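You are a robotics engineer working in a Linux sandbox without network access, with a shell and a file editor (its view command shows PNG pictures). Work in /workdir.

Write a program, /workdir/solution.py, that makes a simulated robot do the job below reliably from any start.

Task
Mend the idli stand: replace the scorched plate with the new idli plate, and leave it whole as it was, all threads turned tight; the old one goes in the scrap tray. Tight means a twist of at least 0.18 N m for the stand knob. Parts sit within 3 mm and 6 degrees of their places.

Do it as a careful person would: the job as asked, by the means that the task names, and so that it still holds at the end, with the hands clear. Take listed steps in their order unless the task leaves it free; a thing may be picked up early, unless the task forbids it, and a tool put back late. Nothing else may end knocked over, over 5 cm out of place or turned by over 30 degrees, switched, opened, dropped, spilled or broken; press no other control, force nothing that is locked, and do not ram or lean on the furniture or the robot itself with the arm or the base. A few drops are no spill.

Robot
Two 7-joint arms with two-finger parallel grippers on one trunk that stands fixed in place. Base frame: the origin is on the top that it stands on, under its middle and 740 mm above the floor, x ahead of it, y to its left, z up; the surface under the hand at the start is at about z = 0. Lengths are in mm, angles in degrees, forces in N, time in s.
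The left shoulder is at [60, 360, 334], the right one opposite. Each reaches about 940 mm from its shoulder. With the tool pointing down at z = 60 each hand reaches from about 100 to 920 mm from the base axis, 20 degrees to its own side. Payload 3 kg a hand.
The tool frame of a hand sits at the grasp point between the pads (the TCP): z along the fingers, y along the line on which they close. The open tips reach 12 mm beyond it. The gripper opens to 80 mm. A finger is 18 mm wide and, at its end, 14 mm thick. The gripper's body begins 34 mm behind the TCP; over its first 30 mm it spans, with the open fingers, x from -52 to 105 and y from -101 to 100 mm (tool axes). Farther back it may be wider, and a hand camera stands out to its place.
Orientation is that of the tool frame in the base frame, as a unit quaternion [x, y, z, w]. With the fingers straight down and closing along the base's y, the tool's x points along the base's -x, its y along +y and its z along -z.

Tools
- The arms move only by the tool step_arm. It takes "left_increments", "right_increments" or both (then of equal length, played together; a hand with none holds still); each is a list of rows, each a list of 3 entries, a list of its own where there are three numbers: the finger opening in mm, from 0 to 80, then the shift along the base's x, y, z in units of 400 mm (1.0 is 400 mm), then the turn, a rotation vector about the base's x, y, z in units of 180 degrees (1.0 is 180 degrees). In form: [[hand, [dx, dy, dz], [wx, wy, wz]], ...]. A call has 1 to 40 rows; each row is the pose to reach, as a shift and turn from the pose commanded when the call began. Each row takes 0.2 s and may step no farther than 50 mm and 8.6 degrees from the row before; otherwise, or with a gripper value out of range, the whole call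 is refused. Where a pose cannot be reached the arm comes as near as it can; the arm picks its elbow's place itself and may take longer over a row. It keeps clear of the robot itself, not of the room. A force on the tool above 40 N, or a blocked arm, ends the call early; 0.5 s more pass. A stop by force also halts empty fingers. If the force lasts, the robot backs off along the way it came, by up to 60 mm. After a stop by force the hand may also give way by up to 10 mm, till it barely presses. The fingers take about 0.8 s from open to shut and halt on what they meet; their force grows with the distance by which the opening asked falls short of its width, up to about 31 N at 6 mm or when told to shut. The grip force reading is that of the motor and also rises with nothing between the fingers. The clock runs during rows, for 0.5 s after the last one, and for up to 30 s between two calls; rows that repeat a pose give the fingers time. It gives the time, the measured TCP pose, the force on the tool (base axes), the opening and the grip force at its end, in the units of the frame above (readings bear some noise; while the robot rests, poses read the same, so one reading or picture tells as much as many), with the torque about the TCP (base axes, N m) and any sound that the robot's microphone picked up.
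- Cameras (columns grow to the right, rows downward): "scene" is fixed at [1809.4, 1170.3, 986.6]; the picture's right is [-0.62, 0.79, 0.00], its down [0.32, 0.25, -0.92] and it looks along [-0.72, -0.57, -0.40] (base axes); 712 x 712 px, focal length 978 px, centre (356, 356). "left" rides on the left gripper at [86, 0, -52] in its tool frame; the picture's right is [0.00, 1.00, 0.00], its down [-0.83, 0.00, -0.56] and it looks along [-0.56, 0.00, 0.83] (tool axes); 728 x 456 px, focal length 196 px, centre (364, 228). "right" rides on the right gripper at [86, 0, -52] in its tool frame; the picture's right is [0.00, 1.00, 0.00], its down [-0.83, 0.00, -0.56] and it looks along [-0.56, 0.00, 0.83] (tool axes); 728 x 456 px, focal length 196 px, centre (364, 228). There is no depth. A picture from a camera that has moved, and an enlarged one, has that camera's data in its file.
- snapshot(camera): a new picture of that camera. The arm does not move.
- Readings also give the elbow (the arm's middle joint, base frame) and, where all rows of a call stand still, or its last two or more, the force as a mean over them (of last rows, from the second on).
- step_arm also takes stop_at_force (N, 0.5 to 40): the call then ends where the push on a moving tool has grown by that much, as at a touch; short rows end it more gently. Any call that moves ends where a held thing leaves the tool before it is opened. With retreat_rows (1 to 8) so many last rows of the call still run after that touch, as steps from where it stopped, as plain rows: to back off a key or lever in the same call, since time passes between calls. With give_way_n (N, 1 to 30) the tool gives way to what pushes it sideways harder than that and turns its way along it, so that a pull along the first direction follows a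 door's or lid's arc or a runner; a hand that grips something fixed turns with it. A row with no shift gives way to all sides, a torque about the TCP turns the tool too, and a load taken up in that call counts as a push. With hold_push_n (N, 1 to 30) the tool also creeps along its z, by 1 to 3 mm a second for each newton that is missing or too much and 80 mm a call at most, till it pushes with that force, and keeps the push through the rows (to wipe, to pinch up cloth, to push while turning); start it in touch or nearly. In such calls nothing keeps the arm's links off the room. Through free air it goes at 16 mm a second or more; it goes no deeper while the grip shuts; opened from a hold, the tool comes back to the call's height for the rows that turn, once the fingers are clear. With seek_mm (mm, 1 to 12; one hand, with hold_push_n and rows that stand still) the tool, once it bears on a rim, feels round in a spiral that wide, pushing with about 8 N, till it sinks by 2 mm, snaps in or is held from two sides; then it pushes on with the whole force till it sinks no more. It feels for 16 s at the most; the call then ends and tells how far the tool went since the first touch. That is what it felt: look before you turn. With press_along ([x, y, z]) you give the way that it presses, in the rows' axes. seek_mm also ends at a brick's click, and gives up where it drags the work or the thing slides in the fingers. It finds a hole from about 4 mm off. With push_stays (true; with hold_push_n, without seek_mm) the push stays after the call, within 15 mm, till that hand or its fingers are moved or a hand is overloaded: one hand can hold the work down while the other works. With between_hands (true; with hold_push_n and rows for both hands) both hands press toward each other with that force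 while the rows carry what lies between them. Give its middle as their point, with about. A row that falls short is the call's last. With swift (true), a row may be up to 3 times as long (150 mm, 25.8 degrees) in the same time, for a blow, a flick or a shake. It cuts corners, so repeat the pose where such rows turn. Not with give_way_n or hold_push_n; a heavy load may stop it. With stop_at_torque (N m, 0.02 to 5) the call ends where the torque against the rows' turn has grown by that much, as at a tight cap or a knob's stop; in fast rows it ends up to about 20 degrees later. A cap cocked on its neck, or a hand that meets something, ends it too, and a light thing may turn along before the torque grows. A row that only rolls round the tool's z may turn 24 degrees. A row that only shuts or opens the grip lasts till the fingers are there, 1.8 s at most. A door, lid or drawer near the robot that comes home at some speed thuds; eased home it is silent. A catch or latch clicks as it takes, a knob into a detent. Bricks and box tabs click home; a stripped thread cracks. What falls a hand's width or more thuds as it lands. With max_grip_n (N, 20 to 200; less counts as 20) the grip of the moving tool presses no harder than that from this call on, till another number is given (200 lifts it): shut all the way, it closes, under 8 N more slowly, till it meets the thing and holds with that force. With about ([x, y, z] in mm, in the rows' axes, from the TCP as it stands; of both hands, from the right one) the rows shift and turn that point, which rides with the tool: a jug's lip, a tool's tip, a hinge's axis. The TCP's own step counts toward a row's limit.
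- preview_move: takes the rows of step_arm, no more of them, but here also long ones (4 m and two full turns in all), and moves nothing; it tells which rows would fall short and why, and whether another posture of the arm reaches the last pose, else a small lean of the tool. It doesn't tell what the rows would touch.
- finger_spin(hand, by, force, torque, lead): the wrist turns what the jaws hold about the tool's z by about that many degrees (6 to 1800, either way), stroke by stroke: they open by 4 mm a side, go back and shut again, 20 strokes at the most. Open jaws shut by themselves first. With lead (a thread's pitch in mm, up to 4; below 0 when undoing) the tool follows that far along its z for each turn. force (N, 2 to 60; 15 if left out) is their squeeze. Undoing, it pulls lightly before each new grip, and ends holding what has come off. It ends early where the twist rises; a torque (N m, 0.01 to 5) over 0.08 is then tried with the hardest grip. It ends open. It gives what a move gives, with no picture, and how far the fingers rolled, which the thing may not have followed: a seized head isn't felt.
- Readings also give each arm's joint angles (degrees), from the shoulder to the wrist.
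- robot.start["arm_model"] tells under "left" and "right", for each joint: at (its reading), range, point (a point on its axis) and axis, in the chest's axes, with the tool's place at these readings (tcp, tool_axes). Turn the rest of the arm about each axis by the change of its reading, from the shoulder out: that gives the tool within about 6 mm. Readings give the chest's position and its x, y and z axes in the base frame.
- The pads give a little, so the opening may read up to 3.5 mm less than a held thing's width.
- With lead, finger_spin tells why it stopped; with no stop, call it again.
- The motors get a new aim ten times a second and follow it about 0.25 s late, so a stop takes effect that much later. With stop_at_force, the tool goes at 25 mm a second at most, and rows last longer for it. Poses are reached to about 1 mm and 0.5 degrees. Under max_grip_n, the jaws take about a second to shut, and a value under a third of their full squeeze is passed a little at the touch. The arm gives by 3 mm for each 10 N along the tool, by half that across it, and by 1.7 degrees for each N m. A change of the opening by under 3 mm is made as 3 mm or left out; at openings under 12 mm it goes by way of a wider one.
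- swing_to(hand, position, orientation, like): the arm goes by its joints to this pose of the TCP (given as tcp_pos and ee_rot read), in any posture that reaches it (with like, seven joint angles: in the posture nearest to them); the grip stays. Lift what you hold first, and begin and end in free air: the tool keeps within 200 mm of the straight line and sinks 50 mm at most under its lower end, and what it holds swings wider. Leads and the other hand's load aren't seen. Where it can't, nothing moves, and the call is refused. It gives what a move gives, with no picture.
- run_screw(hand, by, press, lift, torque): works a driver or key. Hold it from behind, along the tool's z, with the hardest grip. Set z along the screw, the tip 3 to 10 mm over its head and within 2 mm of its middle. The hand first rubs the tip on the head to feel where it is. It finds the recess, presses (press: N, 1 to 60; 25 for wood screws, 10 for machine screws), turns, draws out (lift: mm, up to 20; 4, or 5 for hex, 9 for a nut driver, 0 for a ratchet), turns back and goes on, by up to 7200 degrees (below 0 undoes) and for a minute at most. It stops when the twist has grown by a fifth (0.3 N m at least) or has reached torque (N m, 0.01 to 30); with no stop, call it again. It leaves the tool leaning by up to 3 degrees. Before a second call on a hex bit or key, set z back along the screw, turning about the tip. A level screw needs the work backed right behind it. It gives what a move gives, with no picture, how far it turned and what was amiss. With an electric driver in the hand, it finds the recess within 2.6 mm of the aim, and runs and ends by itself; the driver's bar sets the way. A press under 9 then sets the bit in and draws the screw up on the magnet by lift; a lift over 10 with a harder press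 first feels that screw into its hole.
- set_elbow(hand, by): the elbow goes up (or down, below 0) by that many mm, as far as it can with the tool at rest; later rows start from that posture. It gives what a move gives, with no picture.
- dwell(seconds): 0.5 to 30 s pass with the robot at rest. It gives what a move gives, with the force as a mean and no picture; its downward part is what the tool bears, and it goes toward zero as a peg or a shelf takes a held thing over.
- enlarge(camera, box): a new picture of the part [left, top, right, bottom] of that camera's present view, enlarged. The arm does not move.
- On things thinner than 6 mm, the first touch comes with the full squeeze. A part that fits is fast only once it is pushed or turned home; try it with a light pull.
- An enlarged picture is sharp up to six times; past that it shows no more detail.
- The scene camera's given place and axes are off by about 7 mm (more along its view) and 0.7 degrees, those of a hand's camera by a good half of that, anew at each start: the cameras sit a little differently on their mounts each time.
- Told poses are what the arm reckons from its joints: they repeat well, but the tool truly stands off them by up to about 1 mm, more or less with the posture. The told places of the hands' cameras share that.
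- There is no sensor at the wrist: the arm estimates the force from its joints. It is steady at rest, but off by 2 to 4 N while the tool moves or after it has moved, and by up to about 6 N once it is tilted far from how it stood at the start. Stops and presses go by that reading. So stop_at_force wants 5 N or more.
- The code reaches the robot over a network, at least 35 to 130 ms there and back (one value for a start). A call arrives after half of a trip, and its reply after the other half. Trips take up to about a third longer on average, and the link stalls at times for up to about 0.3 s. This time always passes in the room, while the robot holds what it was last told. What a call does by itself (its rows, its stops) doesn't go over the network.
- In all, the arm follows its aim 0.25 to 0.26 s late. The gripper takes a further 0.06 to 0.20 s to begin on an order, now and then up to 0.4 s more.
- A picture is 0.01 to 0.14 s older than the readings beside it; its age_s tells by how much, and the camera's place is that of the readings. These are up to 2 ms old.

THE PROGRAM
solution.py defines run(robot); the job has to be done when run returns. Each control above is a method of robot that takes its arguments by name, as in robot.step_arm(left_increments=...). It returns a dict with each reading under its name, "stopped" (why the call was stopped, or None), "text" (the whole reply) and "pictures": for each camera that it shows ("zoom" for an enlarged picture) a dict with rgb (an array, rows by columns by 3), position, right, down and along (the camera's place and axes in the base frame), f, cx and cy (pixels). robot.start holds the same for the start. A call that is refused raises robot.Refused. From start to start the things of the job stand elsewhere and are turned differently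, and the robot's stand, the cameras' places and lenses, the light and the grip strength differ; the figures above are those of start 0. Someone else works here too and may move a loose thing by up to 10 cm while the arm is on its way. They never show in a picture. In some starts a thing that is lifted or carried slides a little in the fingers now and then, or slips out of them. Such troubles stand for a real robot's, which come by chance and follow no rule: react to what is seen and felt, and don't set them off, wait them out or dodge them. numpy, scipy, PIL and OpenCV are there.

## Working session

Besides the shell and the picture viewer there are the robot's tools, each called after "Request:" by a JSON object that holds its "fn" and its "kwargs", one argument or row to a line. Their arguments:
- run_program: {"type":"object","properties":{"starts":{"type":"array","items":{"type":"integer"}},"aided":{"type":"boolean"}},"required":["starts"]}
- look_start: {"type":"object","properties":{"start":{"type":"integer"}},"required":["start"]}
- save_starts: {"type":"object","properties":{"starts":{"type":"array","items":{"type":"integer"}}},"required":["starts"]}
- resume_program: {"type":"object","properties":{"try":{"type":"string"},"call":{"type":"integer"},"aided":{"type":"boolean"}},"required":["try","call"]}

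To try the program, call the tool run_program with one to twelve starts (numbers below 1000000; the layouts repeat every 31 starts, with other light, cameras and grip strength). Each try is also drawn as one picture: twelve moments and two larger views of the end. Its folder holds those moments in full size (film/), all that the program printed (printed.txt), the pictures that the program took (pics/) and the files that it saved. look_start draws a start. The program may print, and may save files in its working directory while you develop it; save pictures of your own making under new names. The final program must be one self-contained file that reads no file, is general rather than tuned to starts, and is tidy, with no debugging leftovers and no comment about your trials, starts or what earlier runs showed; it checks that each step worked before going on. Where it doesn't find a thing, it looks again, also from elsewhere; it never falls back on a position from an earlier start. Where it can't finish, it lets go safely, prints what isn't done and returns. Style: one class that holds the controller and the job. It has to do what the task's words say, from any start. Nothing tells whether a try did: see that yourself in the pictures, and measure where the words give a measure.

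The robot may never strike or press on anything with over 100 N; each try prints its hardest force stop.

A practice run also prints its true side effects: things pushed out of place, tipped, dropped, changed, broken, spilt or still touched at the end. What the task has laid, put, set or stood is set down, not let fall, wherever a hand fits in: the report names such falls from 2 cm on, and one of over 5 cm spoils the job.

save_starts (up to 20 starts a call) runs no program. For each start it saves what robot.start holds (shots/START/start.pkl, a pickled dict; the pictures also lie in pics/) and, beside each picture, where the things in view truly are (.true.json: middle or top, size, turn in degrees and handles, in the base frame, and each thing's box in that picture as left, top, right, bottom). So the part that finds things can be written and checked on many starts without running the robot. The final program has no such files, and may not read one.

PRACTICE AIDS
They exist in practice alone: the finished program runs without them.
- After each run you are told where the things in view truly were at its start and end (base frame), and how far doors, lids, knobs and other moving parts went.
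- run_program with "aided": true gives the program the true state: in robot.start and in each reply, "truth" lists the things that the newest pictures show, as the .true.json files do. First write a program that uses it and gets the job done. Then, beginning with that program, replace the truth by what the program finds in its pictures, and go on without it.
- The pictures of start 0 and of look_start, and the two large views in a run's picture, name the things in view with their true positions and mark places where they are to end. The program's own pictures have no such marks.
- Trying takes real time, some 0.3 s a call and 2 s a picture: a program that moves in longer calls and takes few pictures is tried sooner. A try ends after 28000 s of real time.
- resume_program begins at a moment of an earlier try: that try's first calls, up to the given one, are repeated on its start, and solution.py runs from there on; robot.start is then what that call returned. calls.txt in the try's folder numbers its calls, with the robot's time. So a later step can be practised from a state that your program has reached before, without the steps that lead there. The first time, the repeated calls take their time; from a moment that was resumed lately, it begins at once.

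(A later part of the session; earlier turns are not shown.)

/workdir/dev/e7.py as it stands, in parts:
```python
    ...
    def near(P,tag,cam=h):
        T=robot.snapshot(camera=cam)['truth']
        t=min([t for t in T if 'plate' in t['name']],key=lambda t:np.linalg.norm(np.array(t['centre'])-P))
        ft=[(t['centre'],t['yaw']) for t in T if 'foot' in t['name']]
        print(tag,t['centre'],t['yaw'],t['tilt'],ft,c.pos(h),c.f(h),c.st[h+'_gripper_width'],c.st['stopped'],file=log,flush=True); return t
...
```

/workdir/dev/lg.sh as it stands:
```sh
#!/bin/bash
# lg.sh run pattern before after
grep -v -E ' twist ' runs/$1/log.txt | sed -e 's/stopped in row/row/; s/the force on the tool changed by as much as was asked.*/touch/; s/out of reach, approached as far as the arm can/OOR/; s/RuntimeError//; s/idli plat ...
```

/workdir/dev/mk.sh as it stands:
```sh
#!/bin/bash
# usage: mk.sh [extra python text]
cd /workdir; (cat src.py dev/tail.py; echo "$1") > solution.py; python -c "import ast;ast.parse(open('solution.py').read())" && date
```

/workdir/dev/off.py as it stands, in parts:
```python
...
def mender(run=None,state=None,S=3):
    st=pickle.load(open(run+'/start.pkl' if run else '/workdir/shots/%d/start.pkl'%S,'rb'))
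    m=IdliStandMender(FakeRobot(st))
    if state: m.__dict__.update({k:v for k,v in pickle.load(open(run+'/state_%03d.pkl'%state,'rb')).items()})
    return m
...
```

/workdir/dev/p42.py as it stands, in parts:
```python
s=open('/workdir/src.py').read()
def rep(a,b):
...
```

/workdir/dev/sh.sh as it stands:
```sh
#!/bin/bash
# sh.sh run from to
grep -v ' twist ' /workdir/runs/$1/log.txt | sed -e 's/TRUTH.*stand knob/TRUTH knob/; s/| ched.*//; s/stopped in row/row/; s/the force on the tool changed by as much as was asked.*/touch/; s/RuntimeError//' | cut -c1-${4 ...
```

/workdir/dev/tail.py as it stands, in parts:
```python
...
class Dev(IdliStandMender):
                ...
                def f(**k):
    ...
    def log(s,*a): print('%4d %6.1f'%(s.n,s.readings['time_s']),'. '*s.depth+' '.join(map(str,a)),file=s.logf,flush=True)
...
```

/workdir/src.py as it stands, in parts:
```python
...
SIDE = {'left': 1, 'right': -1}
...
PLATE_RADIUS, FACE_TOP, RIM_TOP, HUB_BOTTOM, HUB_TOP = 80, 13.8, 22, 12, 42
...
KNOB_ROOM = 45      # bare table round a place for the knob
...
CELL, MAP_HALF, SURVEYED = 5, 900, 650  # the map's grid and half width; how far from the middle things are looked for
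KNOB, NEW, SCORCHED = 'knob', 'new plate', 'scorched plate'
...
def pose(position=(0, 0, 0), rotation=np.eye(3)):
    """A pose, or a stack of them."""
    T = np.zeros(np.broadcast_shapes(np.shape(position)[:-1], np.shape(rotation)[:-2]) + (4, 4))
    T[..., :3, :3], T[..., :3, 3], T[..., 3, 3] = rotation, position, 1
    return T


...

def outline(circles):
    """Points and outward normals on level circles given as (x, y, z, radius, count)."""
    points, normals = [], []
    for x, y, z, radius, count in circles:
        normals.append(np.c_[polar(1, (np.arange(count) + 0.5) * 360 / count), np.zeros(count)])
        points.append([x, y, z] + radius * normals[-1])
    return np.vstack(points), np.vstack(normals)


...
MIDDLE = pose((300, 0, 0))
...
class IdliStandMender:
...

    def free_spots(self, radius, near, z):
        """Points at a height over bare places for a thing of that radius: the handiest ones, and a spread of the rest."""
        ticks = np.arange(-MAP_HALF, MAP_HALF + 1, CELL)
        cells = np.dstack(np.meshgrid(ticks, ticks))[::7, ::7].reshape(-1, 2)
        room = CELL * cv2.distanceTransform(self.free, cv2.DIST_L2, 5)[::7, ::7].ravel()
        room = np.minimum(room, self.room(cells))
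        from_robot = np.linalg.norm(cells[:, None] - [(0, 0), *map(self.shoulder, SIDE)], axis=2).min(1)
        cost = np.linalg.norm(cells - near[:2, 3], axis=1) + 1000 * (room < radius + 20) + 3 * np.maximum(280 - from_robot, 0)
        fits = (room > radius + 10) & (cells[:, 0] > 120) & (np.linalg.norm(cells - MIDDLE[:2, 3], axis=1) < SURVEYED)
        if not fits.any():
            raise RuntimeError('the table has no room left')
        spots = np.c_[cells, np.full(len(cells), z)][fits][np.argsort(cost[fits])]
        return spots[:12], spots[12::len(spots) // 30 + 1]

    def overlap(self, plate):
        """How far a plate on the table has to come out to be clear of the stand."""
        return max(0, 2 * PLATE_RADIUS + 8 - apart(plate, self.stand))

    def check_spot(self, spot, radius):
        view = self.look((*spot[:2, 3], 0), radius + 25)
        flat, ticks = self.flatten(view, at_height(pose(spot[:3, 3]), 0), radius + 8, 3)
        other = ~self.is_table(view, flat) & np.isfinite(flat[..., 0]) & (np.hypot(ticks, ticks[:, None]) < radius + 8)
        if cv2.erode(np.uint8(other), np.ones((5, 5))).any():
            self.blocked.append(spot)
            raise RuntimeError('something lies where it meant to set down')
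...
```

```bash
cd /workdir; cat dev/map.py; python dev/map.py runs/044_start95 2>&1 | tail -3; for s in 97 119 112; do echo == $s; grep -E 'TRUTH|^ *[0-9]+ +[0-9.]+ > ' runs/044_start$s/log.txt | sed -e 's/| idli plate.*//; s/TRUTH stand foot//' | awk '/>/{n=$4;next}{printf "%s %s%s %s; ", n,$3,$4,$6}'; echo; done
```

```text
import sys; sys.path.insert(0,'/workdir/dev')
from off import *
import glob
def mapim(run,state=None):
    state=state or int(sorted(glob.glob(run+'/state_*'))[-1][-7:-4])
    m=mender(run,state)
    im=np.dstack([m.free*120+0,m.free*120,m.free*120]).astype(np.uint8); im[m.tall_distance==0]=(255,255,0)
    im=cv2.resize(im,None,fx=2,fy=2,interpolation=cv2.INTER_NEAREST)
    P=lambda p:tuple(int(v) for v in (np.array(p[:2])+MAP_HALF)/CELL*2)
    cv2.circle(im,P(m.stand[:2,3]),32,(0,255,0),1); cv2.circle(im,P(m.tray[:2,3]),42,(255,0,0),1)
    for n,T in m.lying.items(): cv2.circle(im,P(T[:2,3]),32 if n!=KNOB else 6,(0,200,255),1)
    for y in(360,-360): cv2.circle(im,P((60,y)),34,(255,0,255),1)
    return np.ascontiguousarray(im[:,280:].transpose(1,0,2)[::-1,::-1])
if __name__=='__main__':
    montage([mapim('/workdir/runs/'+r) for r in sys.argv[1:]],2,'/tmp/m1.png')
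    state=state or int(sorted(glob.glob(run+'/state_*'))[-1][-7:-4])
                       ~~~~~~~~~~~~~~~~~~~~~~~~~~~~~~~~~^^^^
IndexError: list index out of range
== 97
survey [132,-186, y-95; loosen [133,-189, y-90; take_knob_off [133,-189, y-90; unstack [134,-190, y-90; unstack [134,-190, y-90; unstack [135,-190, y-90; unstack [135,-190, y-90; restack [135,-191, y-90; restack [136,-191, y-90; restack [136,-191, y-90; restack [136,-191, y-90; put_knob_on [137,-194, y-73; tighten [139,-196, y-83; inspect [139,-196, y-83; 
== 119
survey [158,164, y-143; loosen [159,165, y-126; take_knob_off [160,165, y-126; unstack [160,165, y-126; unstack [160,165, y-126; unstack [160,165, y-126; unstack [161,166, y-126; restack [161,166, y-126; restack [161,166, y-126; restack [161,165, y-126; restack [162,165, y-126; put_knob_on [164,166, y-108; tighten [167,168, y-124; inspect [167,168, y-124; 
== 112
survey [177,146, y-82; loosen [178,146, y-81; take_knob_off [178,146, y-81; unstack [178,146, y-81; unstack [178,147, y-81; unstack [179,147, y-81; unstack [179,146, y-81; restack [180,147, y-81; restack [180,147, y-81; restack [180,147, y-81; restack [180,147, y-81; put_knob_on [182,148, y-80; tighten [184,149, y-92; inspect [184,149, y-92; 
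```

```bash
cd /workdir; dev/lg.sh 044_start102 'missed the knob' 7 8 200; echo; dev/lg.sh 044_start106 'missed the knob' 7 8 200
```

```text
 530  804.4 . see_l -> 4 <164.9 148.1 108.2 y-33.9 t0.2> False q0.82
 531  804.4 TRUTH foot [164, 147, 82] y-124 t0 | p [164, 147, 39] y-124 t0 | p [165, 147, 69] y-64 t0 | p [165, 147, 99] y-124 t0 | p [165, 147, 129] y-64 t0 | knob [360, 81, 13] y-57 t0 | ched plate 
 531  804.4 > put_knob_on
 540  824.4 . set_out r -> (<359.4 80.4 17.0 y150.0 t180.0>,<164.9 148.1 167.0 y150.0 t180.0>) [ 63   4  16 132  -2  45 -70]
 541  824.4 . see_r -> 4 <165.2 147.2 108.2 y-33.9 t0.2> False q0.87
 544  827.9 . see_lying r knob 110 -> <359.8 80.8 0.0 y-0.0 t0.0> k0.66 b-0.08
 547  830.7 . see_lying r knob 20 -> <359.8 80.8 0.0 y-0.0 t0.0> k0.74 b-0.14
 557  842.1 . ! put_knob_on ('the fingers missed the knob') at ['put_knob_on', 'fetch_knob', 'close_on'] <360.0 80.4 17.0 y150.5 t179.6> 0.0
 557  842.1 > recover
 566  852.4 . see_r -> 4 <164.8 147.2 108.1 y-33.9 t0.3> False q0.84
 566  852.4 . > search_knob
 576  871.9 TRUTH foot [164, 147, 82] y-124 t0 | p [164, 147, 39] y-124 t0 | p [165, 147, 69] y-64 t0 | p [165, 147, 99] y-124 t0 | p [165, 147, 129] y-64 t0 | knob [331, 128, 13] y-58 t0 | ched plate
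 576  871.9 > put_knob_on
 583  890.2 . set_out r -> (<329.9 128.3 17.0 y150.0 t180.0>,<164.7 147.1 167.0 y150.0 t180.0>) [ 66   4  13 132  -1  44 -71]
 584  890.2 . see_r -> 4 <164.9 146.9 108.2 y-34.0 t0.1> False q0.88
 587  893.4 . see_lying r knob 110 -> <330.3 127.3 0.0 y-0.0 t0.0> k0.68 b-0.10

 572  880.1 . see_r -> 4 <319.4 100.6 108.1 y-60.8 t0.1> False q0.91
 573  880.1 TRUTH foot [320, 101, 82] y-65 t0 | p [320, 101, 39] y-30 t0 | p [319, 101, 69] y29 t0 | p [319, 101, 99] y-31 t0 | p [320, 101, 129] y29 t0 | knob [500, 256, 13] y-9 t0 | ched plate [301,
 573  880.1 > put_knob_on
 579  888.1 . set_out r -> (<500.0 255.6 17.0 y15.0 t180.0>,<319.5 100.6 167.0 y15.0 t180.0>) [ 91   6 -30 130   5  45  42]
 580  888.1 . see_r -> 4 <319.5 100.5 107.8 y-60.8 t0.1> False q0.91
 583  891.6 . see_lying r knob 110 -> <499.6 255.6 0.0 y-0.0 t0.0> k0.77 b0.02
 586  894.3 . see_lying r knob 20 -> <500.0 255.6 0.0 y-0.0 t0.0> k0.79 b0.02
 596  905.5 . ! put_knob_on ('the fingers missed the knob') at ['put_knob_on', 'fetch_knob', 'close_on'] <500.5 255.5 16.7 y15.1 t179.9> 0.0
 596  905.5 > recover
 605  915.9 . see_r -> 4 <319.5 100.5 108.3 y-60.7 t0.1> False q0.72
 605  915.9 . > search_knob
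 615  933.8 TRUTH foot [320, 101, 82] y-65 t0 | p [320, 101, 39] y-30 t0 | p [319, 101, 69] y29 t0 | p [319, 101, 99] y-31 t0 | p [320, 101, 129] y29 t0 | knob [489, 200, 13] y-9 t0 | ched plate [301,
 615  933.8 > put_knob_on
 619  939.6 . set_out l -> (<488.4 198.5 17.0 y-15.0 t180.0>,<319.4 100.5 167.0 y-15.0 t180.0>) [  3 -29  45 158  28  46   9]
 620  939.6 . see_l -> 4 <319.1 100.0 108.2 y-60.8 t0.1> False q0.91
 623  942.9 . see_lying l knob 110 -> <488.4 198.7 0.0 y-0.0 t0.0> k0.79 b0.01
```

```bash
cd /workdir; python dev/map.py 044_start95 044_start121 2>&1 | tail -3; dev/sh.sh 044_start121 280 470 215 | sed -e 's/ F \[.*touch//' | head -5; grep -E 'TRUTH|^ *[0-9]+ +[0-9.]+ > |!' runs/044_start121/log.txt | sed -e 's/idli plate/p/g; s/stand //g; s/ t0//g; s/| knob[^|]*//' | cut -c1-230 | sed -n 5,34p
```

```text
 281  440.9 . grip_top l -> None <308.8 191.7 116.7 y-105.1 t135.8> 20.8 31.3
 284  447.6 . see_held l -> <-23.7 0.1 29.2 y-61.8 t137.7> q0.67 <309.4 194.9 182.7 y-36.9 t2.2>
 289  458.6 . see_held l -> <-24.0 -0.2 29.2 y-61.8 t137.8> q0.71 <534.9 -130.0 181.9 y-66.5 t0.1>
 291  466.9 . STOP step_arm left [534.4, -131.1, 38.1]
 296  473.6 . see_lying l plate 3 25 -> <534.6 -129.4 0.4 y-65.6 t0.3> q0.99
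 190  301.1 > take_knob_off
 223  348.5 TRUTH foot [310, 193, 82] y-62 | p [264, 309, 22] y-106 t2 | p [310, 194, 70] y-7 t2 | p [310, 193, 100] y-67 t2 | p [310, 193, 130] y-7 t2 | ched plate [310, 194, 40] y-66 t3
 223  348.5 > unstack
 260  410.5 TRUTH foot [309, 194, 82] y-61 | p [264, 310, 22] y-106 t1 | p [309, 194, 70] y-7 t3 | p [309, 194, 100] y-67 t2 | p [290, 535, 21] y52 | ched plate [309, 194, 40] y-66 t4
 260  410.5 > unstack
 297  473.6 TRUTH foot [309, 194, 82] y-61 | p [264, 310, 21] y-106 t1 | p [309, 194, 70] y-7 t3 | p [535, -130, 21] y-96 | p [290, 535, 21] y52 | ched plate [309, 194, 40] y-66 t4
 297  473.6 > unstack
 334  540.4 TRUTH foot [308, 194, 82] y-61 | p [264, 310, 21] y-107 | p [500, -340, 21] y-100 | p [535, -130, 21] y-96 | p [290, 535, 21] y52 | ched plate [308, 195, 40] y-67 t4
 334  540.4 > shift new plate
 355  570.0 . ! shift RuntimeError('something is in the way of the left hand') at ['shift', 'fetch_from_table', 'push'] <264.8 312.5 50.2 y45.4 t138.1> 79.6
 355  570.0 > recover
 365  579.6 TRUTH foot [308, 191, 82] y-60 | p [269, 312, 21] y-114 | p [500, -340, 21] y-100 | p [535, -130, 21] y-96 | p [290, 535, 21] y52 | ched plate [308, 192, 40] y-68 t4
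 365  579.6 > unstack
 397  634.7 TRUTH foot [307, 193, 82] y-60 | p [269, 312, 21] y-114 | p [500, -340, 21] y-100 | p [535, -130, 21] y-96 | p [290, 535, 21] y52 | ched plate [312, -193, 25] y-165
 397  634.7 > restack
 441  689.6 TRUTH foot [307, 193, 82] y-60 | p [307, 193, 39] y-67 | p [500, -340, 21] y-100 | p [535, -130, 21] y-96 | p [290, 535, 21] y52 | ched plate [312, -193, 25] y-165
 441  689.6 > restack
 492  769.6 TRUTH foot [307, 194, 82] y-60 | p [307, 194, 39] y-67 | p [308, 194, 69] y-7 | p [535, -130, 21] y-96 | p [290, 535, 21] y52 | ched plate [312, -193, 25] y-165
 492  769.6 > restack
 539  839.1 TRUTH foot [307, 194, 82] y-60 | p [307, 194, 39] y-66 | p [307, 194, 69] y-7 | p [307, 193, 99] y-66 | p [290, 535, 21] y52 | ched plate [312, -193, 25] y-165
 539  839.1 > restack
 582  891.5 TRUTH foot [307, 194, 82] y-60 | p [307, 194, 39] y-67 | p [307, 194, 69] y-7 | p [307, 193, 99] y-66 | p [307, 193, 129] y-7 | ched plate [312, -193, 25] y-165
 582  891.5 > put_knob_on
 626  949.1 TRUTH foot [307, 193, 82] y-60 | p [307, 193, 39] y-67 | p [307, 194, 69] y-7 | p [307, 192, 99] y-66 | p [307, 192, 129] y-7 | ched plate [312, -193, 25] y-165
 626  949.1 > tighten
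 782 1152.5 TRUTH foot [309, 194, 82] y-80 | p [309, 194, 39] y-88 | p [309, 195, 69] y-29 | p [308, 194, 99] y-89 | p [308, 194, 129] y-30 | ched plate [312, -193, 25] y-165
 782 1152.5 > inspect
 792 1169.1 TRUTH foot [309, 194, 82] y-80 | p [309, 194, 39] y-88 | p [309, 195, 69] y-29 | p [308, 194, 99] y-89 | p [308, 194, 129] y-30 | ched plate [312, -193, 25] y-165
```

View /tmp/m1.png

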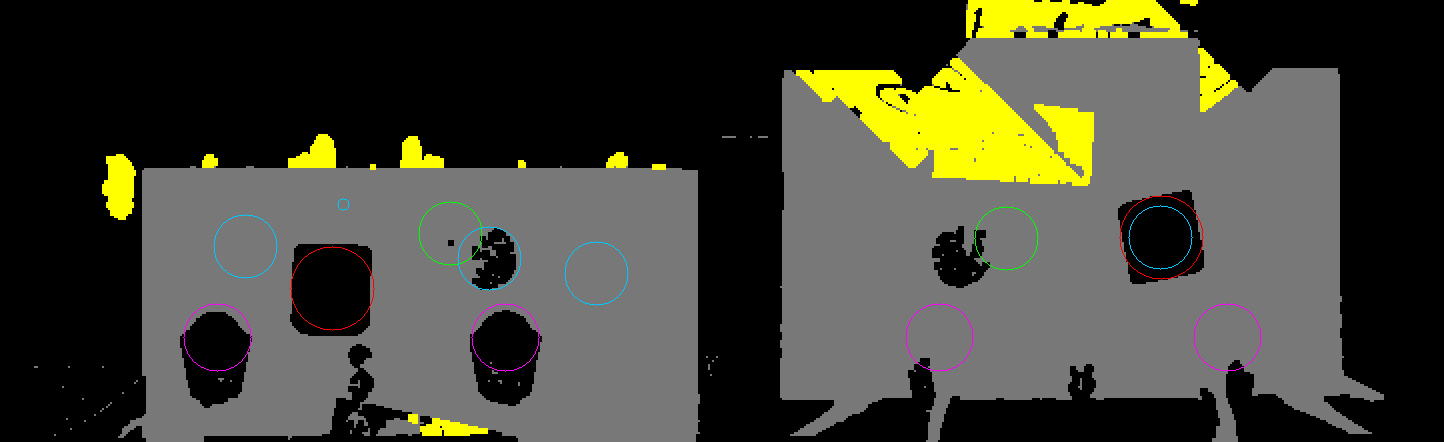

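View /workdir/runs/044_start95/film.png

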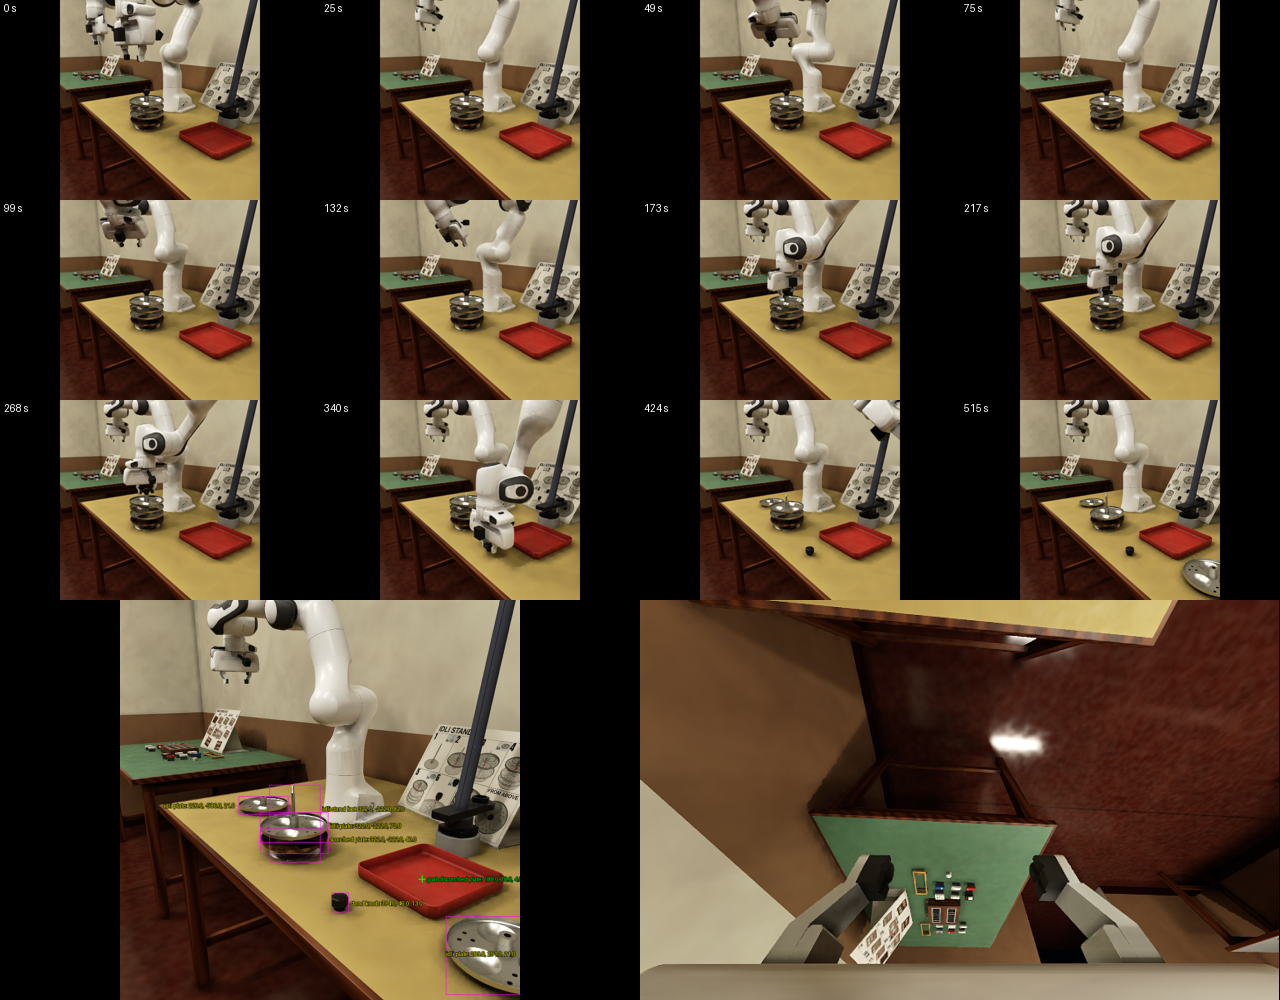

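```bash
cd /workdir; cat > dev/p43.py <<'E'
s=open('/workdir/src.py').read()
def rep(a,b):
    global s
    assert s.count(a)==1,(s.count(a),a)
    s=s.replace(a,b)
a=s.index('    def free_spots(self'); b=s.index('    def overlap(self, plate):')
s=s[:a]+'''    def free_spots(self, radius, near, z):
        """Points at a height over bare places for a thing of that radius: the handiest ones, and a spread of the rest.

        Those come first that leave room for the plates that are still on the stand.
        """
        def plates_beside(spot):
            return len(spread(wide[np.linalg.norm(wide - spot, axis=1) > radius + PLATE_RADIUS + 10], 2 * PLATE_RADIUS + 10))

        ticks = np.arange(-MAP_HALF, MAP_HALF + 1, CELL)
        cells = np.dstack(np.meshgrid(ticks, ticks))[::2, ::2].reshape(-1, 2)
        room = np.minimum(CELL * cv2.distanceTransform(self.free, cv2.DIST_L2, 5)[::2, ::2].ravel(), self.room(cells))
        room[(cells[:, 0] < 120) | (abs(cells - MIDDLE[:2, 3]).max(1) > SURVEYED)] = 0
        from_robot = np.linalg.norm(cells[:, None] - [(0, 0), *map(self.shoulder, SIDE)], axis=2).min(1)
        cost = np.linalg.norm(cells - near[:2, 3], axis=1) + 3 * np.maximum(280 - from_robot, 0)
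        cost += 60 * np.maximum(radius + 20 - room, 0)
        fits, wide = room > radius + 5, cells[room > PLATE_RADIUS + 10]
        spots = spread(cells[fits][np.argsort(cost[fits])], 34)
        if not spots:
            raise RuntimeError('the table has no room left')
        spots.sort(key=lambda spot: -min(plates_beside(spot), len(self.stack) - 1))
        spots = np.c_[spots, np.full(len(spots), z)]
        return spots[:12], spots[12::len(spots) // 30 + 1]

'''+s[b:]
rep('''def outline(circles):
''','''def spread(points, gap):
    """Those of the points, taken in their order, that keep a gap from each other."""
    kept = []
    while len(points):
        kept.append(points[0])
        points = points[np.linalg.norm(points - points[0], axis=1) > gap]
    return kept


def outline(circles):
''')
open('/workdir/src.py','w').write(s)
E
python dev/p43.py; cat > dev/t1.py <<'E'
import sys; sys.path.insert(0,'/workdir/dev')
from off import *
import time
for run in sys.argv[1:]:
    run='/workdir/runs/'+run
    st=sorted(int(f[-7:-4]) for f in glob.glob(run+'/state_*'))[1]
    m=mender(run,st)
    t=time.time()
    a,b=m.free_spots(KNOB_ROOM,m.stand,17); m.lying[KNOB]=pose((*a[0,:2],0)); out=[(a[0,:2],len(b))]
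    for k in range(3):
        a,b=m.free_spots(80,m.stand,39); m.lying[m.stack.pop()]=pose((*a[0,:2],0)); out.append((a[0,:2],len(a)+len(b)))
    print(run[-10:],m.stand[:2,3].round(),out,'%.1fs'%(time.time()-t))
E
python dev/t1.py 044_start95 044_start97 044_start123 044_start121; grep -E 'TRUTH|^ *[0-9]+ +[0-9.]+ > |!' runs/044_start123/log.txt | sed -e 's/idli plate/p/g; s/stand //g; s/ t0//g; s/| knob[^|]*//; s/| ched.*//' | cut -c1-200 | tail -14
```

```text
44_start95 [ 322. -223.] [(array([370, -60]), 22), (array([ 380, -520]), 36), (array([ 210, -600]), 29), (array([380, 210]), 23)] 0.1s
44_start97 [ 134. -186.] [(array([ 300, -150]), 26), (array([ 430, -210]), 39), (array([440, -30]), 38), (array([280, 180]), 34)] 0.3s
4_start123 [ 64. 170.] [(array([250, 130]), 28), (array([330,  10]), 40), (array([380, 190]), 38), (array([340, 420]), 35)] 0.5s
4_start121 [310. 193.] [(array([360,  30]), 26), (array([400, 490]), 38), (array([240, 580]), 34), (array([ 540, -130]), 35)] 0.3s
 427  699.3 > restack
 464  746.2 TRUTH foot [65, 170, 82] y-133 | p [65, 171, 39] y-133 | p [324, 500, 21] y-43 | p [395, 325, 21] y-132 | p [361, 10, 21] y48 
 464  746.2 > restack
 508  807.4 TRUTH foot [65, 171, 82] y-133 | p [65, 171, 39] y-132 | p [65, 172, 69] y-72 | p [395, 325, 21] y-132 | p [361, 10, 21] y48 
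 508  807.4 > restack
 552  865.8 TRUTH foot [65, 172, 82] y-133 | p [65, 172, 39] y-132 | p [65, 172, 69] y-72 | p [66, 172, 99] y-133 | p [361, 10, 21] y48 
 552  865.8 > restack
 596  920.7 TRUTH foot [66, 172, 82] y-133 | p [65, 172, 39] y-133 | p [66, 173, 69] y-72 | p [66, 172, 99] y-136 | p [65, 173, 129] y45 
 596  920.7 > put_knob_on
 640  983.1 TRUTH foot [66, 172, 82] y-133 | p [65, 172, 39] y-133 | p [66, 173, 69] y-72 | p [67, 172, 99] y-136 | p [66, 173, 129] y45 
 640  983.1 > tighten
 794 1192.6 TRUTH foot [66, 174, 82] y-145 | p [65, 175, 39] y-145 | p [66, 175, 69] y-84 | p [66, 174, 99] y-149 | p [66, 174, 129] y33 
 794 1192.6 > inspect
 807 1219.0 TRUTH p [65, 175, 39] y-145 | p [66, 175, 69] y-84 | p [66, 174, 99] y-149 | p [66, 174, 129] y33 
```

```bash
cd /workdir; dev/sh.sh 044_start123 572 596 200; cat > dev/stag.py <<'E'
import glob,re,sys
for pat in sys.argv[1:]:
  for f in sorted(glob.glob('/workdir/runs/%s*/log.txt'%pat)):
    T=[l for l in open(f) if 'TRUTH' in l]
    best=None
    for l in T:
        P=[(float(m[4]),float(m[5]),m[1]) for m in re.finditer(r'(idli plate|foot) \[(\S+), (\S+), (\S+)\] y(\S+)',l)]
        p=sorted(x for x in P if x[2]!='foot' and x[0]>30); ft=[x for x in P if x[2]=='foot']
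        if len(p)==4 and ft: best=(p,ft[0])
    if best:
        p,ft=best
        print(f.split('/')[-2][4:],[int((b[1]-a[1])%120-60) for a,b in zip(p,p[1:])],int((p[0][1]-ft[1]+60)%120-60),end='; ')
E
python dev/stag.py 033 037 044
```

```text
 573  891.4 . close_on l plate 4 (19,24) -> None <360.9 7.8 38.7 y-90.3 t138.1> 20.3 28.3
 577  896.8 . see_held l -> <-24.7 0.3 30.2 y-170.9 t138.1> q0.64 <361.1 10.0 181.3 y77.6 t0.1>
 580  903.6 . see_held l -> <-24.6 0.0 29.9 y-170.8 t138.0> q0.62 <65.9 171.8 181.2 y77.6 t0.1>
 588  913.2 . thread l <65.6 170.9 146.7 y-90.4 t138.0> 44 -> None <64.7 170.7 182.0 y-90.4 t137.8> 20.3 26.9
 590  914.8 . STOP step_arm left [65.2, 170.4, 146.4] F [0.4, -5.2, -0.4] M [0.19, -0.22, -0.27] w 20.3 row 6 (left hand): touch
 595  920.7 . see_stand l -> 4 <65.1 173.2 107.9 y-44.6 t0.3> False q0.71
 596  920.7 TRUTH knob [254, 117, 13] y-51 t0 
 596  920.7 > put_knob_on
start65 [0, 0, 0] 2; start66 [0, 0, 0] 0; start74 [0, -1, 0] 0; start75 [-1, 0, 0] 35; start76 [0, -2, 1] 0; start78 [0, 0, 0] 0; start81 [0, -1, 1] 1; start82 [0, 0, 0] -1; start83 [0, 0, 0] -7; start84 [0, 0, 0] 0; start85 [0, 0, 0] 0; start105 [0, 0, 1] -2; start107 [0, -1, 1] -1; start109 [1, -1, 0] 0; start113 [-1, 0, 0] 1; start116 [0, 0, -1] 0; start86 [-1, 1, 0] 0; start87 [0, 1, 0] 0; start89 [0, 0, 0] -1; start91 [1, -1, 1] -1; start96 [-1, 1, -1] -1; start102 [0, -1, 0] 0; start106 [-1, 0, 0] 34; start112 [0, 0, 0] 0; start119 [0, 0, 0] -1; start121 [-1, 0, -1] -8; start123 [1, -5, 2] 0; start128 [0, 0, 0] -1; start90 [0, 0, 0] -5; start94 [0, -1, 0] 7; start97 [0, 0, -1] -1; start99 [0, 0, -1] 0; 
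```

```bash
cd /workdir; dev/mk.sh "MOST_TROUBLES=6"
```

```text
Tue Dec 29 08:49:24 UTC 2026
```

Request:
{"fn": "run_program", "kwargs": {
  "starts": [95,93,98,100,101,103,104,108,110,111,114,115],
  "aided": true
}}

```text
start 95: the program ran to its end; ended at 1070 s after 743 calls; force stops 0; side effects: none; picture: runs/045_start95/film.png
truly, at the start (base frame, mm): idli stand foot middle [322.0, -223.0, 82.0], turned 70.0 degrees; idli plate middle [260.0, -318.0, 24.0], turned 115.0 degrees; idli plate middle [321.0, -223.0, 69.0], turned 130.0 degrees; idli plate middle [322.0, -223.0, 99.0], turned 70.0 degrees; idli plate middle [322.0, -222.0, 129.0], turned 130.0 degrees; stand knob middle [322.0, -223.0, 163.0], turned 70.0 degrees; scorched plate middle [321.0, -223.0, 39.0], turned 69.0 degrees; scrap top [188.0, 70.0, 4.0], turned 88.0 degrees
truly, at the end (base frame, mm): idli stand foot middle [325.0, -222.0, 82.0], turned 71.0 degrees; idli plate middle [325.0, -222.0, 39.0], turned 66.0 degrees; idli plate middle [325.0, -223.0, 69.0], turned 126.0 degrees; idli plate middle [326.0, -222.0, 99.0], turned 65.0 degrees; idli plate middle [326.0, -222.0, 129.0], turned 125.0 degrees; stand knob middle [325.0, -222.0, 163.0], turned 115.0 degrees; scorched plate middle [188.0, 71.0, 25.0], turned 69.0 degrees; scrap top [188.0, 70.0, 4.0], turned 88.0 degrees
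Done: the stand is mended, its knob tightened with about 0.39 N m.

start 93: the program ran to its end; ended at 1087 s after 761 calls; force stops 1, the hardest at 42 N; side effects: none; picture: runs/045_start93/film.png
truly, at the start (base frame, mm): idli stand foot middle [372.0, -166.0, 82.0], turned 34.0 degrees; idli plate middle [221.0, -155.0, 21.0], turned 91.0 degrees; idli plate middle [372.0, -165.0, 69.0], turned 94.0 degrees; idli plate middle [371.0, -165.0, 99.0], turned 34.0 degrees; idli plate middle [371.0, -165.0, 129.0], turned 94.0 degrees; stand knob middle [372.0, -166.0, 163.0], turned 34.0 degrees; scorched plate middle [372.0, -166.0, 39.0], turned 34.0 degrees; scrap top [196.0, 125.0, 4.0], turned 11.0 degrees
truly, at the end (base frame, mm): idli stand foot middle [372.0, -166.0, 82.0], turned 37.0 degrees; idli plate middle [371.0, -166.0, 39.0], turned 37.0 degrees; idli plate middle [372.0, -166.0, 69.0], turned 97.0 degrees; idli plate middle [372.0, -165.0, 99.0], turned 37.0 degrees; idli plate middle [372.0, -165.0, 129.0], turned 96.0 degrees; stand knob middle [372.0, -166.0, 163.0], turned 71.0 degrees; scorched plate middle [195.0, 124.0, 25.0], turned 44.0 degrees; scrap top [196.0, 125.0, 4.0], turned 11.0 degrees
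restack: the plate has slipped out
Done: the stand is mended, its knob tightened with about 0.52 N m.

start 98: the program ran to its end; ended at 1117 s after 746 calls; force stops 0; side effects: none; picture: runs/045_start98/film.png
truly, at the start (base frame, mm): idli stand foot middle [236.0, 135.0, 82.0], turned -109.0 degrees; idli plate middle [337.0, 285.0, 21.0], turned -91.0 degrees; idli plate middle [237.0, 135.0, 69.0], turned -50.0 degrees; idli plate middle [237.0, 135.0, 99.0], turned -109.0 degrees; idli plate middle [237.0, 135.0, 129.0], turned -49.0 degrees; stand knob middle [236.0, 135.0, 163.0], turned -109.0 degrees; scorched plate middle [236.0, 135.0, 39.0], turned -109.0 degrees; scrap top [273.0, -131.0, 4.0], turned -82.0 degrees; idli stand leaflet middle [649.0, 159.0, 133.0], turned -97.0 degrees; scrap tray middle [273.0, -131.0, 14.0], turned -82.0 degrees
truly, at the end (base frame, mm): idli stand foot middle [243.0, 136.0, 82.0], turned -105.0 degrees; idli plate middle [243.0, 135.0, 39.0], turned -105.0 degrees; idli plate middle [244.0, 136.0, 69.0], turned -46.0 degrees; idli plate middle [244.0, 135.0, 99.0], turned -106.0 degrees; idli plate middle [244.0, 136.0, 129.0], turned -46.0 degrees; stand knob middle [243.0, 136.0, 163.0], turned -46.0 degrees; scorched plate middle [274.0, -131.0, 25.0], turned -107.0 degrees; scrap top [273.0, -131.0, 4.0], turned -82.0 degrees
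Done: the stand is mended, its knob tightened with about 0.47 N m.

start 100: the program ran to its end; ended at 1111 s after 740 calls; force stops 0; side effects: none; picture: runs/045_start100/film.png
truly, at the start (base frame, mm): idli stand foot middle [215.0, 120.0, 82.0], turned -112.0 degrees; idli plate middle [257.0, 241.0, 23.0], turned -68.0 degrees; idli plate middle [215.0, 120.0, 69.0], turned -52.0 degrees; idli plate middle [215.0, 120.0, 99.0], turned -112.0 degrees; idli plate middle [215.0, 120.0, 129.0], turned -52.0 degrees; stand knob middle [215.0, 120.0, 163.0], turned -112.0 degrees; scorched plate middle [215.0, 120.0, 39.0], turned -113.0 degrees; scrap top [241.0, -149.0, 4.0], turned -100.0 degrees; idli stand leaflet middle [619.0, -65.0, 133.0], turned -85.0 degrees
truly, at the end (base frame, mm): idli stand foot middle [216.0, 119.0, 82.0], turned -116.0 degrees; idli plate middle [216.0, 118.0, 39.0], turned -121.0 degrees; idli plate middle [217.0, 118.0, 69.0], turned -61.0 degrees; idli plate middle [217.0, 118.0, 99.0], turned -121.0 degrees; idli plate middle [217.0, 118.0, 129.0], turned -61.0 degrees; stand knob middle [216.0, 119.0, 163.0], turned -73.0 degrees; scorched plate middle [243.0, -150.0, 25.0], turned -115.0 degrees; scrap top [241.0, -149.0, 4.0], turned -100.0 degrees
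Done: the stand is mended, its knob tightened with about 0.45 N m.

start 101: the program ran to its end; ended at 1097 s after 748 calls; force stops 0; side effects: none; picture: runs/045_start101/film.png
truly, at the start (base frame, mm): idli stand foot middle [359.0, 176.0, 82.0], turned 21.0 degrees; idli plate middle [242.0, 323.0, 21.0], turned -115.0 degrees; idli plate middle [360.0, 177.0, 69.0], turned 86.0 degrees; idli plate middle [360.0, 177.0, 99.0], turned 27.0 degrees; idli plate middle [359.0, 177.0, 129.0], turned 87.0 degrees; stand knob middle [359.0, 176.0, 163.0], turned 14.0 degrees; scorched plate middle [359.0, 177.0, 39.0], turned 33.0 degrees; idli stand leaflet middle [653.0, 180.0, 133.0], turned -87.0 degrees
truly, at the end (base frame, mm): idli stand foot middle [361.0, 186.0, 82.0], turned 40.0 degrees; idli plate middle [361.0, 186.0, 39.0], turned -74.0 degrees; idli plate middle [361.0, 186.0, 69.0], turned 106.0 degrees; idli plate middle [361.0, 186.0, 99.0], turned 45.0 degrees; idli plate middle [361.0, 186.0, 129.0], turned 105.0 degrees; stand knob middle [361.0, 186.0, 163.0], turned 64.0 degrees; scorched plate middle [298.0, -147.0, 25.0], turned 32.0 degrees; scrap top [298.0, -146.0, 4.0], turned -106.0 degrees
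Done: the stand is mended, its knob tightened with about 0.49 N m.

start 103: the program ran to its end; ended at 1130 s after 824 calls; force stops 0; side effects: none; picture: runs/045_start103/film.png
truly, at the start (base frame, mm): idli stand foot middle [270.0, 24.0, 82.0], turned -108.0 degrees; idli plate middle [414.0, 283.0, 21.0], turned -101.0 degrees; idli plate middle [270.0, 24.0, 69.0], turned -48.0 degrees; idli plate middle [271.0, 25.0, 99.0], turned -108.0 degrees; idli plate middle [271.0, 24.0, 129.0], turned -48.0 degrees; stand knob middle [270.0, 24.0, 163.0], turned -108.0 degrees; scorched plate middle [270.0, 24.0, 39.0], turned -108.0 degrees; scrap top [259.0, -218.0, 4.0], turned -103.0 degrees; idli stand leaflet middle [655.0, -40.0, 133.0], turned -84.0 degrees
truly, at the end (base frame, mm): idli stand foot middle [271.0, 24.0, 82.0], turned -98.0 degrees; idli plate middle [270.0, 24.0, 39.0], turned -98.0 degrees; idli plate middle [271.0, 24.0, 69.0], turned -39.0 degrees; idli plate middle [271.0, 24.0, 99.0], turned -99.0 degrees; idli plate middle [271.0, 24.0, 129.0], turned -39.0 degrees; stand knob middle [271.0, 24.0, 163.0], turned -54.0 degrees; scorched plate middle [260.0, -218.0, 25.0], turned -100.0 degrees; scrap top [259.0, -218.0, 4.0], turned -103.0 degrees
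take knob off: the left hand stopped in row 7 (left hand): the held thing left the tool; the commanded pose is now the measured one
restack: the left hand stopped in row 7 (left hand): the held thing left the tool; the commanded pose is now the measured one
Done: the stand is mended, its knob tightened with about 0.33 N m.

start 104: the program ran to its end; ended at 1230 s after 819 calls; force stops 0; side effects: none; picture: runs/045_start104/film.png
truly, at the start (base frame, mm): idli stand foot middle [323.0, 163.0, 82.0], turned -91.0 degrees; idli plate middle [389.0, 333.0, 21.0], turned -79.0 degrees; idli plate middle [323.0, 163.0, 69.0], turned -31.0 degrees; idli plate middle [324.0, 164.0, 99.0], turned -91.0 degrees; idli plate middle [324.0, 164.0, 129.0], turned -31.0 degrees; stand knob middle [323.0, 163.0, 163.0], turned -91.0 degrees; scorched plate middle [323.0, 163.0, 39.0], turned -91.0 degrees; scrap top [187.0, -61.0, 4.0], turned -93.0 degrees; idli stand leaflet middle [636.0, 252.0, 133.0], turned -96.0 degrees
truly, at the end (base frame, mm): idli stand foot middle [328.0, 168.0, 82.0], turned -92.0 degrees; idli plate middle [328.0, 167.0, 99.0], turned -92.0 degrees; idli plate middle [328.0, 168.0, 129.0], turned -34.0 degrees; stand knob middle [328.0, 168.0, 163.0], turned -40.0 degrees; scorched plate middle [184.0, -70.0, 25.0], turned -60.0 degrees; scrap top [184.0, -72.0, 4.0], turned -96.0 degrees
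unstack: the right hand stopped in row 7 (right hand): the held thing left the tool; the commanded pose is now the measured one
Done: the stand is mended, its knob tightened with about 0.49 N m.

start 108: the program ran to its end; ended at 1004 s after 611 calls; force stops 0; side effects: none; picture: runs/045_start108/film.png
truly, at the start (base frame, mm): idli stand foot middle [333.0, 160.0, 82.0], turned -129.0 degrees; idli plate middle [412.0, 223.0, 27.0], turned -88.0 degrees; idli plate middle [333.0, 159.0, 69.0], turned -69.0 degrees; idli plate middle [333.0, 159.0, 99.0], turned -129.0 degrees; idli plate middle [333.0, 160.0, 129.0], turned -69.0 degrees; stand knob middle [333.0, 160.0, 163.0], turned -129.0 degrees; scorched plate middle [333.0, 161.0, 39.0], turned -133.0 degrees; scrap top [186.0, -125.0, 4.0], turned 85.0 degrees; idli stand leaflet middle [628.0, -108.0, 133.0], turned -106.0 degrees
truly, at the end (base frame, mm): idli stand foot middle [689.0, 166.0, 82.0], turned -70.0 degrees; idli plate middle [240.0, 282.0, 21.0], turned -89.0 degrees; idli plate middle [131.0, 131.0, 21.0], turned -59.0 degrees; idli plate middle [549.0, 431.0, 21.0], turned -120.0 degrees; idli plate middle [330.0, 461.0, 21.0], turned -60.0 degrees; stand knob middle [399.0, -19.0, 13.0], turned -41.0 degrees; scorched plate middle [513.0, 195.0, 21.0], turned -95.0 degrees; scrap top [186.0, -125.0, 4.0], turned 85.0 degrees
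shift: something is under what the left hand is setting down
unstack: the fingers missed the hub
unstack: the fingers missed the hub
unstack: the fingers missed the hub
unstack: the fingers missed the hub
unstack: the fingers missed the hub
unstack: the fingers missed the hub
Not done: the scorched plate is not in the scrap tray; the new plate is not on the stand; the stand lacks plates; the knob has not been screwed on tight; the work has not been looked over.

start 110: the program ran to its end; ended at 1027 s after 703 calls; force stops 0; side effects: none; picture: runs/045_start110/film.png
truly, at the start (base frame, mm): idli stand foot middle [387.0, 274.0, 84.0], turned -87.0 degrees; idli plate middle [382.0, 403.0, 24.0], turned -110.0 degrees; idli plate middle [387.0, 275.0, 70.0], turned -48.0 degrees; idli plate middle [386.0, 274.0, 100.0], turned -93.0 degrees; idli plate middle [386.0, 273.0, 130.0], turned -32.0 degrees; stand knob middle [386.0, 272.0, 164.0], turned -84.0 degrees; scorched plate middle [387.0, 275.0, 40.0], turned -87.0 degrees; scrap top [319.0, -102.0, 4.0], turned -67.0 degrees; idli stand leaflet middle [641.0, 250.0, 133.0], turned -91.0 degrees; scrap tray middle [319.0, -102.0, 14.0], turned -67.0 degrees
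truly, at the end (base frame, mm): idli stand foot middle [384.0, 275.0, 82.0], turned -84.0 degrees; idli plate middle [384.0, 275.0, 39.0], turned -89.0 degrees; idli plate middle [384.0, 275.0, 69.0], turned -149.0 degrees; idli plate middle [385.0, 274.0, 99.0], turned -89.0 degrees; idli plate middle [384.0, 274.0, 129.0], turned -29.0 degrees; stand knob middle [159.0, 79.0, 13.0], turned -111.0 degrees; scorched plate middle [319.0, -102.0, 25.0], turned -86.0 degrees; scrap top [319.0, -102.0, 4.0], turned -67.0 degrees
put knob on: the right hand stopped in row 8 (right hand): the held thing left the tool; the commanded pose is now the measured one
right knob: the knob has been moved
right knob: the knob has been moved
right knob: the knob has been moved
right knob: the knob has been moved
right knob: the knob has been moved
right knob: the knob has been moved
Not done: the knob has not been screwed on tight; the work has not been looked over.

start 111: the program ran to its end; ended at 1172 s after 779 calls; force stops 0; side effects: none; picture: runs/045_start111/film.png
truly, at the start (base frame, mm): idli stand foot middle [226.0, -209.0, 82.0], turned 76.0 degrees; idli plate middle [272.0, -361.0, 21.0], turned 71.0 degrees; idli plate middle [226.0, -209.0, 69.0], turned 136.0 degrees; idli plate middle [226.0, -209.0, 99.0], turned 76.0 degrees; idli plate middle [225.0, -209.0, 129.0], turned 136.0 degrees; stand knob middle [226.0, -209.0, 163.0], turned 76.0 degrees; scorched plate middle [226.0, -209.0, 39.0], turned 76.0 degrees; scrap top [299.0, 118.0, 4.0], turned 71.0 degrees
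truly, at the end (base frame, mm): idli stand foot middle [225.0, -214.0, 82.0], turned 70.0 degrees; idli plate middle [224.0, -214.0, 39.0], turned 70.0 degrees; idli plate middle [224.0, -214.0, 69.0], turned 130.0 degrees; idli plate middle [225.0, -214.0, 99.0], turned 70.0 degrees; idli plate middle [224.0, -214.0, 129.0], turned 129.0 degrees; stand knob middle [225.0, -214.0, 163.0], turned 115.0 degrees; scorched plate middle [299.0, 118.0, 25.0], turned 80.0 degrees; scrap top [299.0, 118.0, 4.0], turned 71.0 degrees
restack: the plate 4 is not where it was
Done: the stand is mended, its knob tightened with about 0.41 N m.

start 114: the program ran to its end; ended at 1118 s after 777 calls; force stops 0; side effects: none; picture: runs/045_start114/film.png
truly, at the start (base frame, mm): idli stand foot middle [358.0, 295.0, 82.0], turned -111.0 degrees; idli plate middle [294.0, 444.0, 21.0], turned -85.0 degrees; idli plate middle [358.0, 295.0, 69.0], turned -58.0 degrees; idli plate middle [359.0, 295.0, 99.0], turned -118.0 degrees; idli plate middle [359.0, 295.0, 129.0], turned -58.0 degrees; stand knob middle [358.0, 295.0, 163.0], turned -112.0 degrees; scorched plate middle [359.0, 294.0, 39.0], turned -126.0 degrees; scrap top [304.0, 5.0, 4.0], turned -68.0 degrees; idli stand leaflet middle [622.0, 175.0, 133.0], turned -100.0 degrees; scrap tray middle [304.0, 5.0, 14.0], turned -68.0 degrees
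truly, at the end (base frame, mm): idli stand foot middle [368.0, 293.0, 82.0], turned -128.0 degrees; idli plate middle [368.0, 293.0, 39.0], turned 104.0 degrees; idli plate middle [369.0, 293.0, 69.0], turned -77.0 degrees; idli plate middle [369.0, 293.0, 99.0], turned -138.0 degrees; idli plate middle [369.0, 293.0, 129.0], turned -78.0 degrees; stand knob middle [368.0, 293.0, 163.0], turned -88.0 degrees; scorched plate middle [306.0, 6.0, 25.0], turned -122.0 degrees; scrap top [304.0, 5.0, 4.0], turned -68.0 degrees
restack: the plate 2 is not where it was
Done: the stand is mended, its knob tightened with about 0.51 N m.

start 115: the program ran to its end; ended at 1069 s after 744 calls; force stops 0; side effects: none; picture: runs/045_start115/film.png
truly, at the start (base frame, mm): idli stand foot middle [391.0, 388.0, 82.0], turned -61.0 degrees; idli plate middle [260.0, 457.0, 21.0], turned -78.0 degrees; idli plate middle [391.0, 388.0, 69.0], turned -1.0 degrees; idli plate middle [391.0, 389.0, 99.0], turned -61.0 degrees; idli plate middle [391.0, 389.0, 129.0], turned -1.0 degrees; stand knob middle [391.0, 388.0, 163.0], turned -61.0 degrees; scorched plate middle [391.0, 388.0, 39.0], turned -61.0 degrees; scrap top [344.0, -3.0, 4.0], turned -93.0 degrees; idli stand leaflet middle [656.0, 236.0, 133.0], turned -82.0 degrees; scrap tray middle [344.0, -3.0, 14.0], turned -93.0 degrees
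truly, at the end (base frame, mm): idli stand foot middle [393.0, 386.0, 82.0], turned -60.0 degrees; idli plate middle [393.0, 385.0, 39.0], turned -60.0 degrees; idli plate middle [393.0, 386.0, 69.0], turned 0.0 degrees; idli plate middle [393.0, 386.0, 99.0], turned -61.0 degrees; idli plate middle [393.0, 386.0, 129.0], turned -1.0 degrees; stand knob middle [393.0, 386.0, 163.0], turned 74.0 degrees; scorched plate middle [345.0, -3.0, 25.0], turned -55.0 degrees; scrap top [344.0, -3.0, 4.0], turned -93.0 degrees
restack: the new plate has been moved
Done: the stand is mended, its knob tightened with about 0.42 N m.
```

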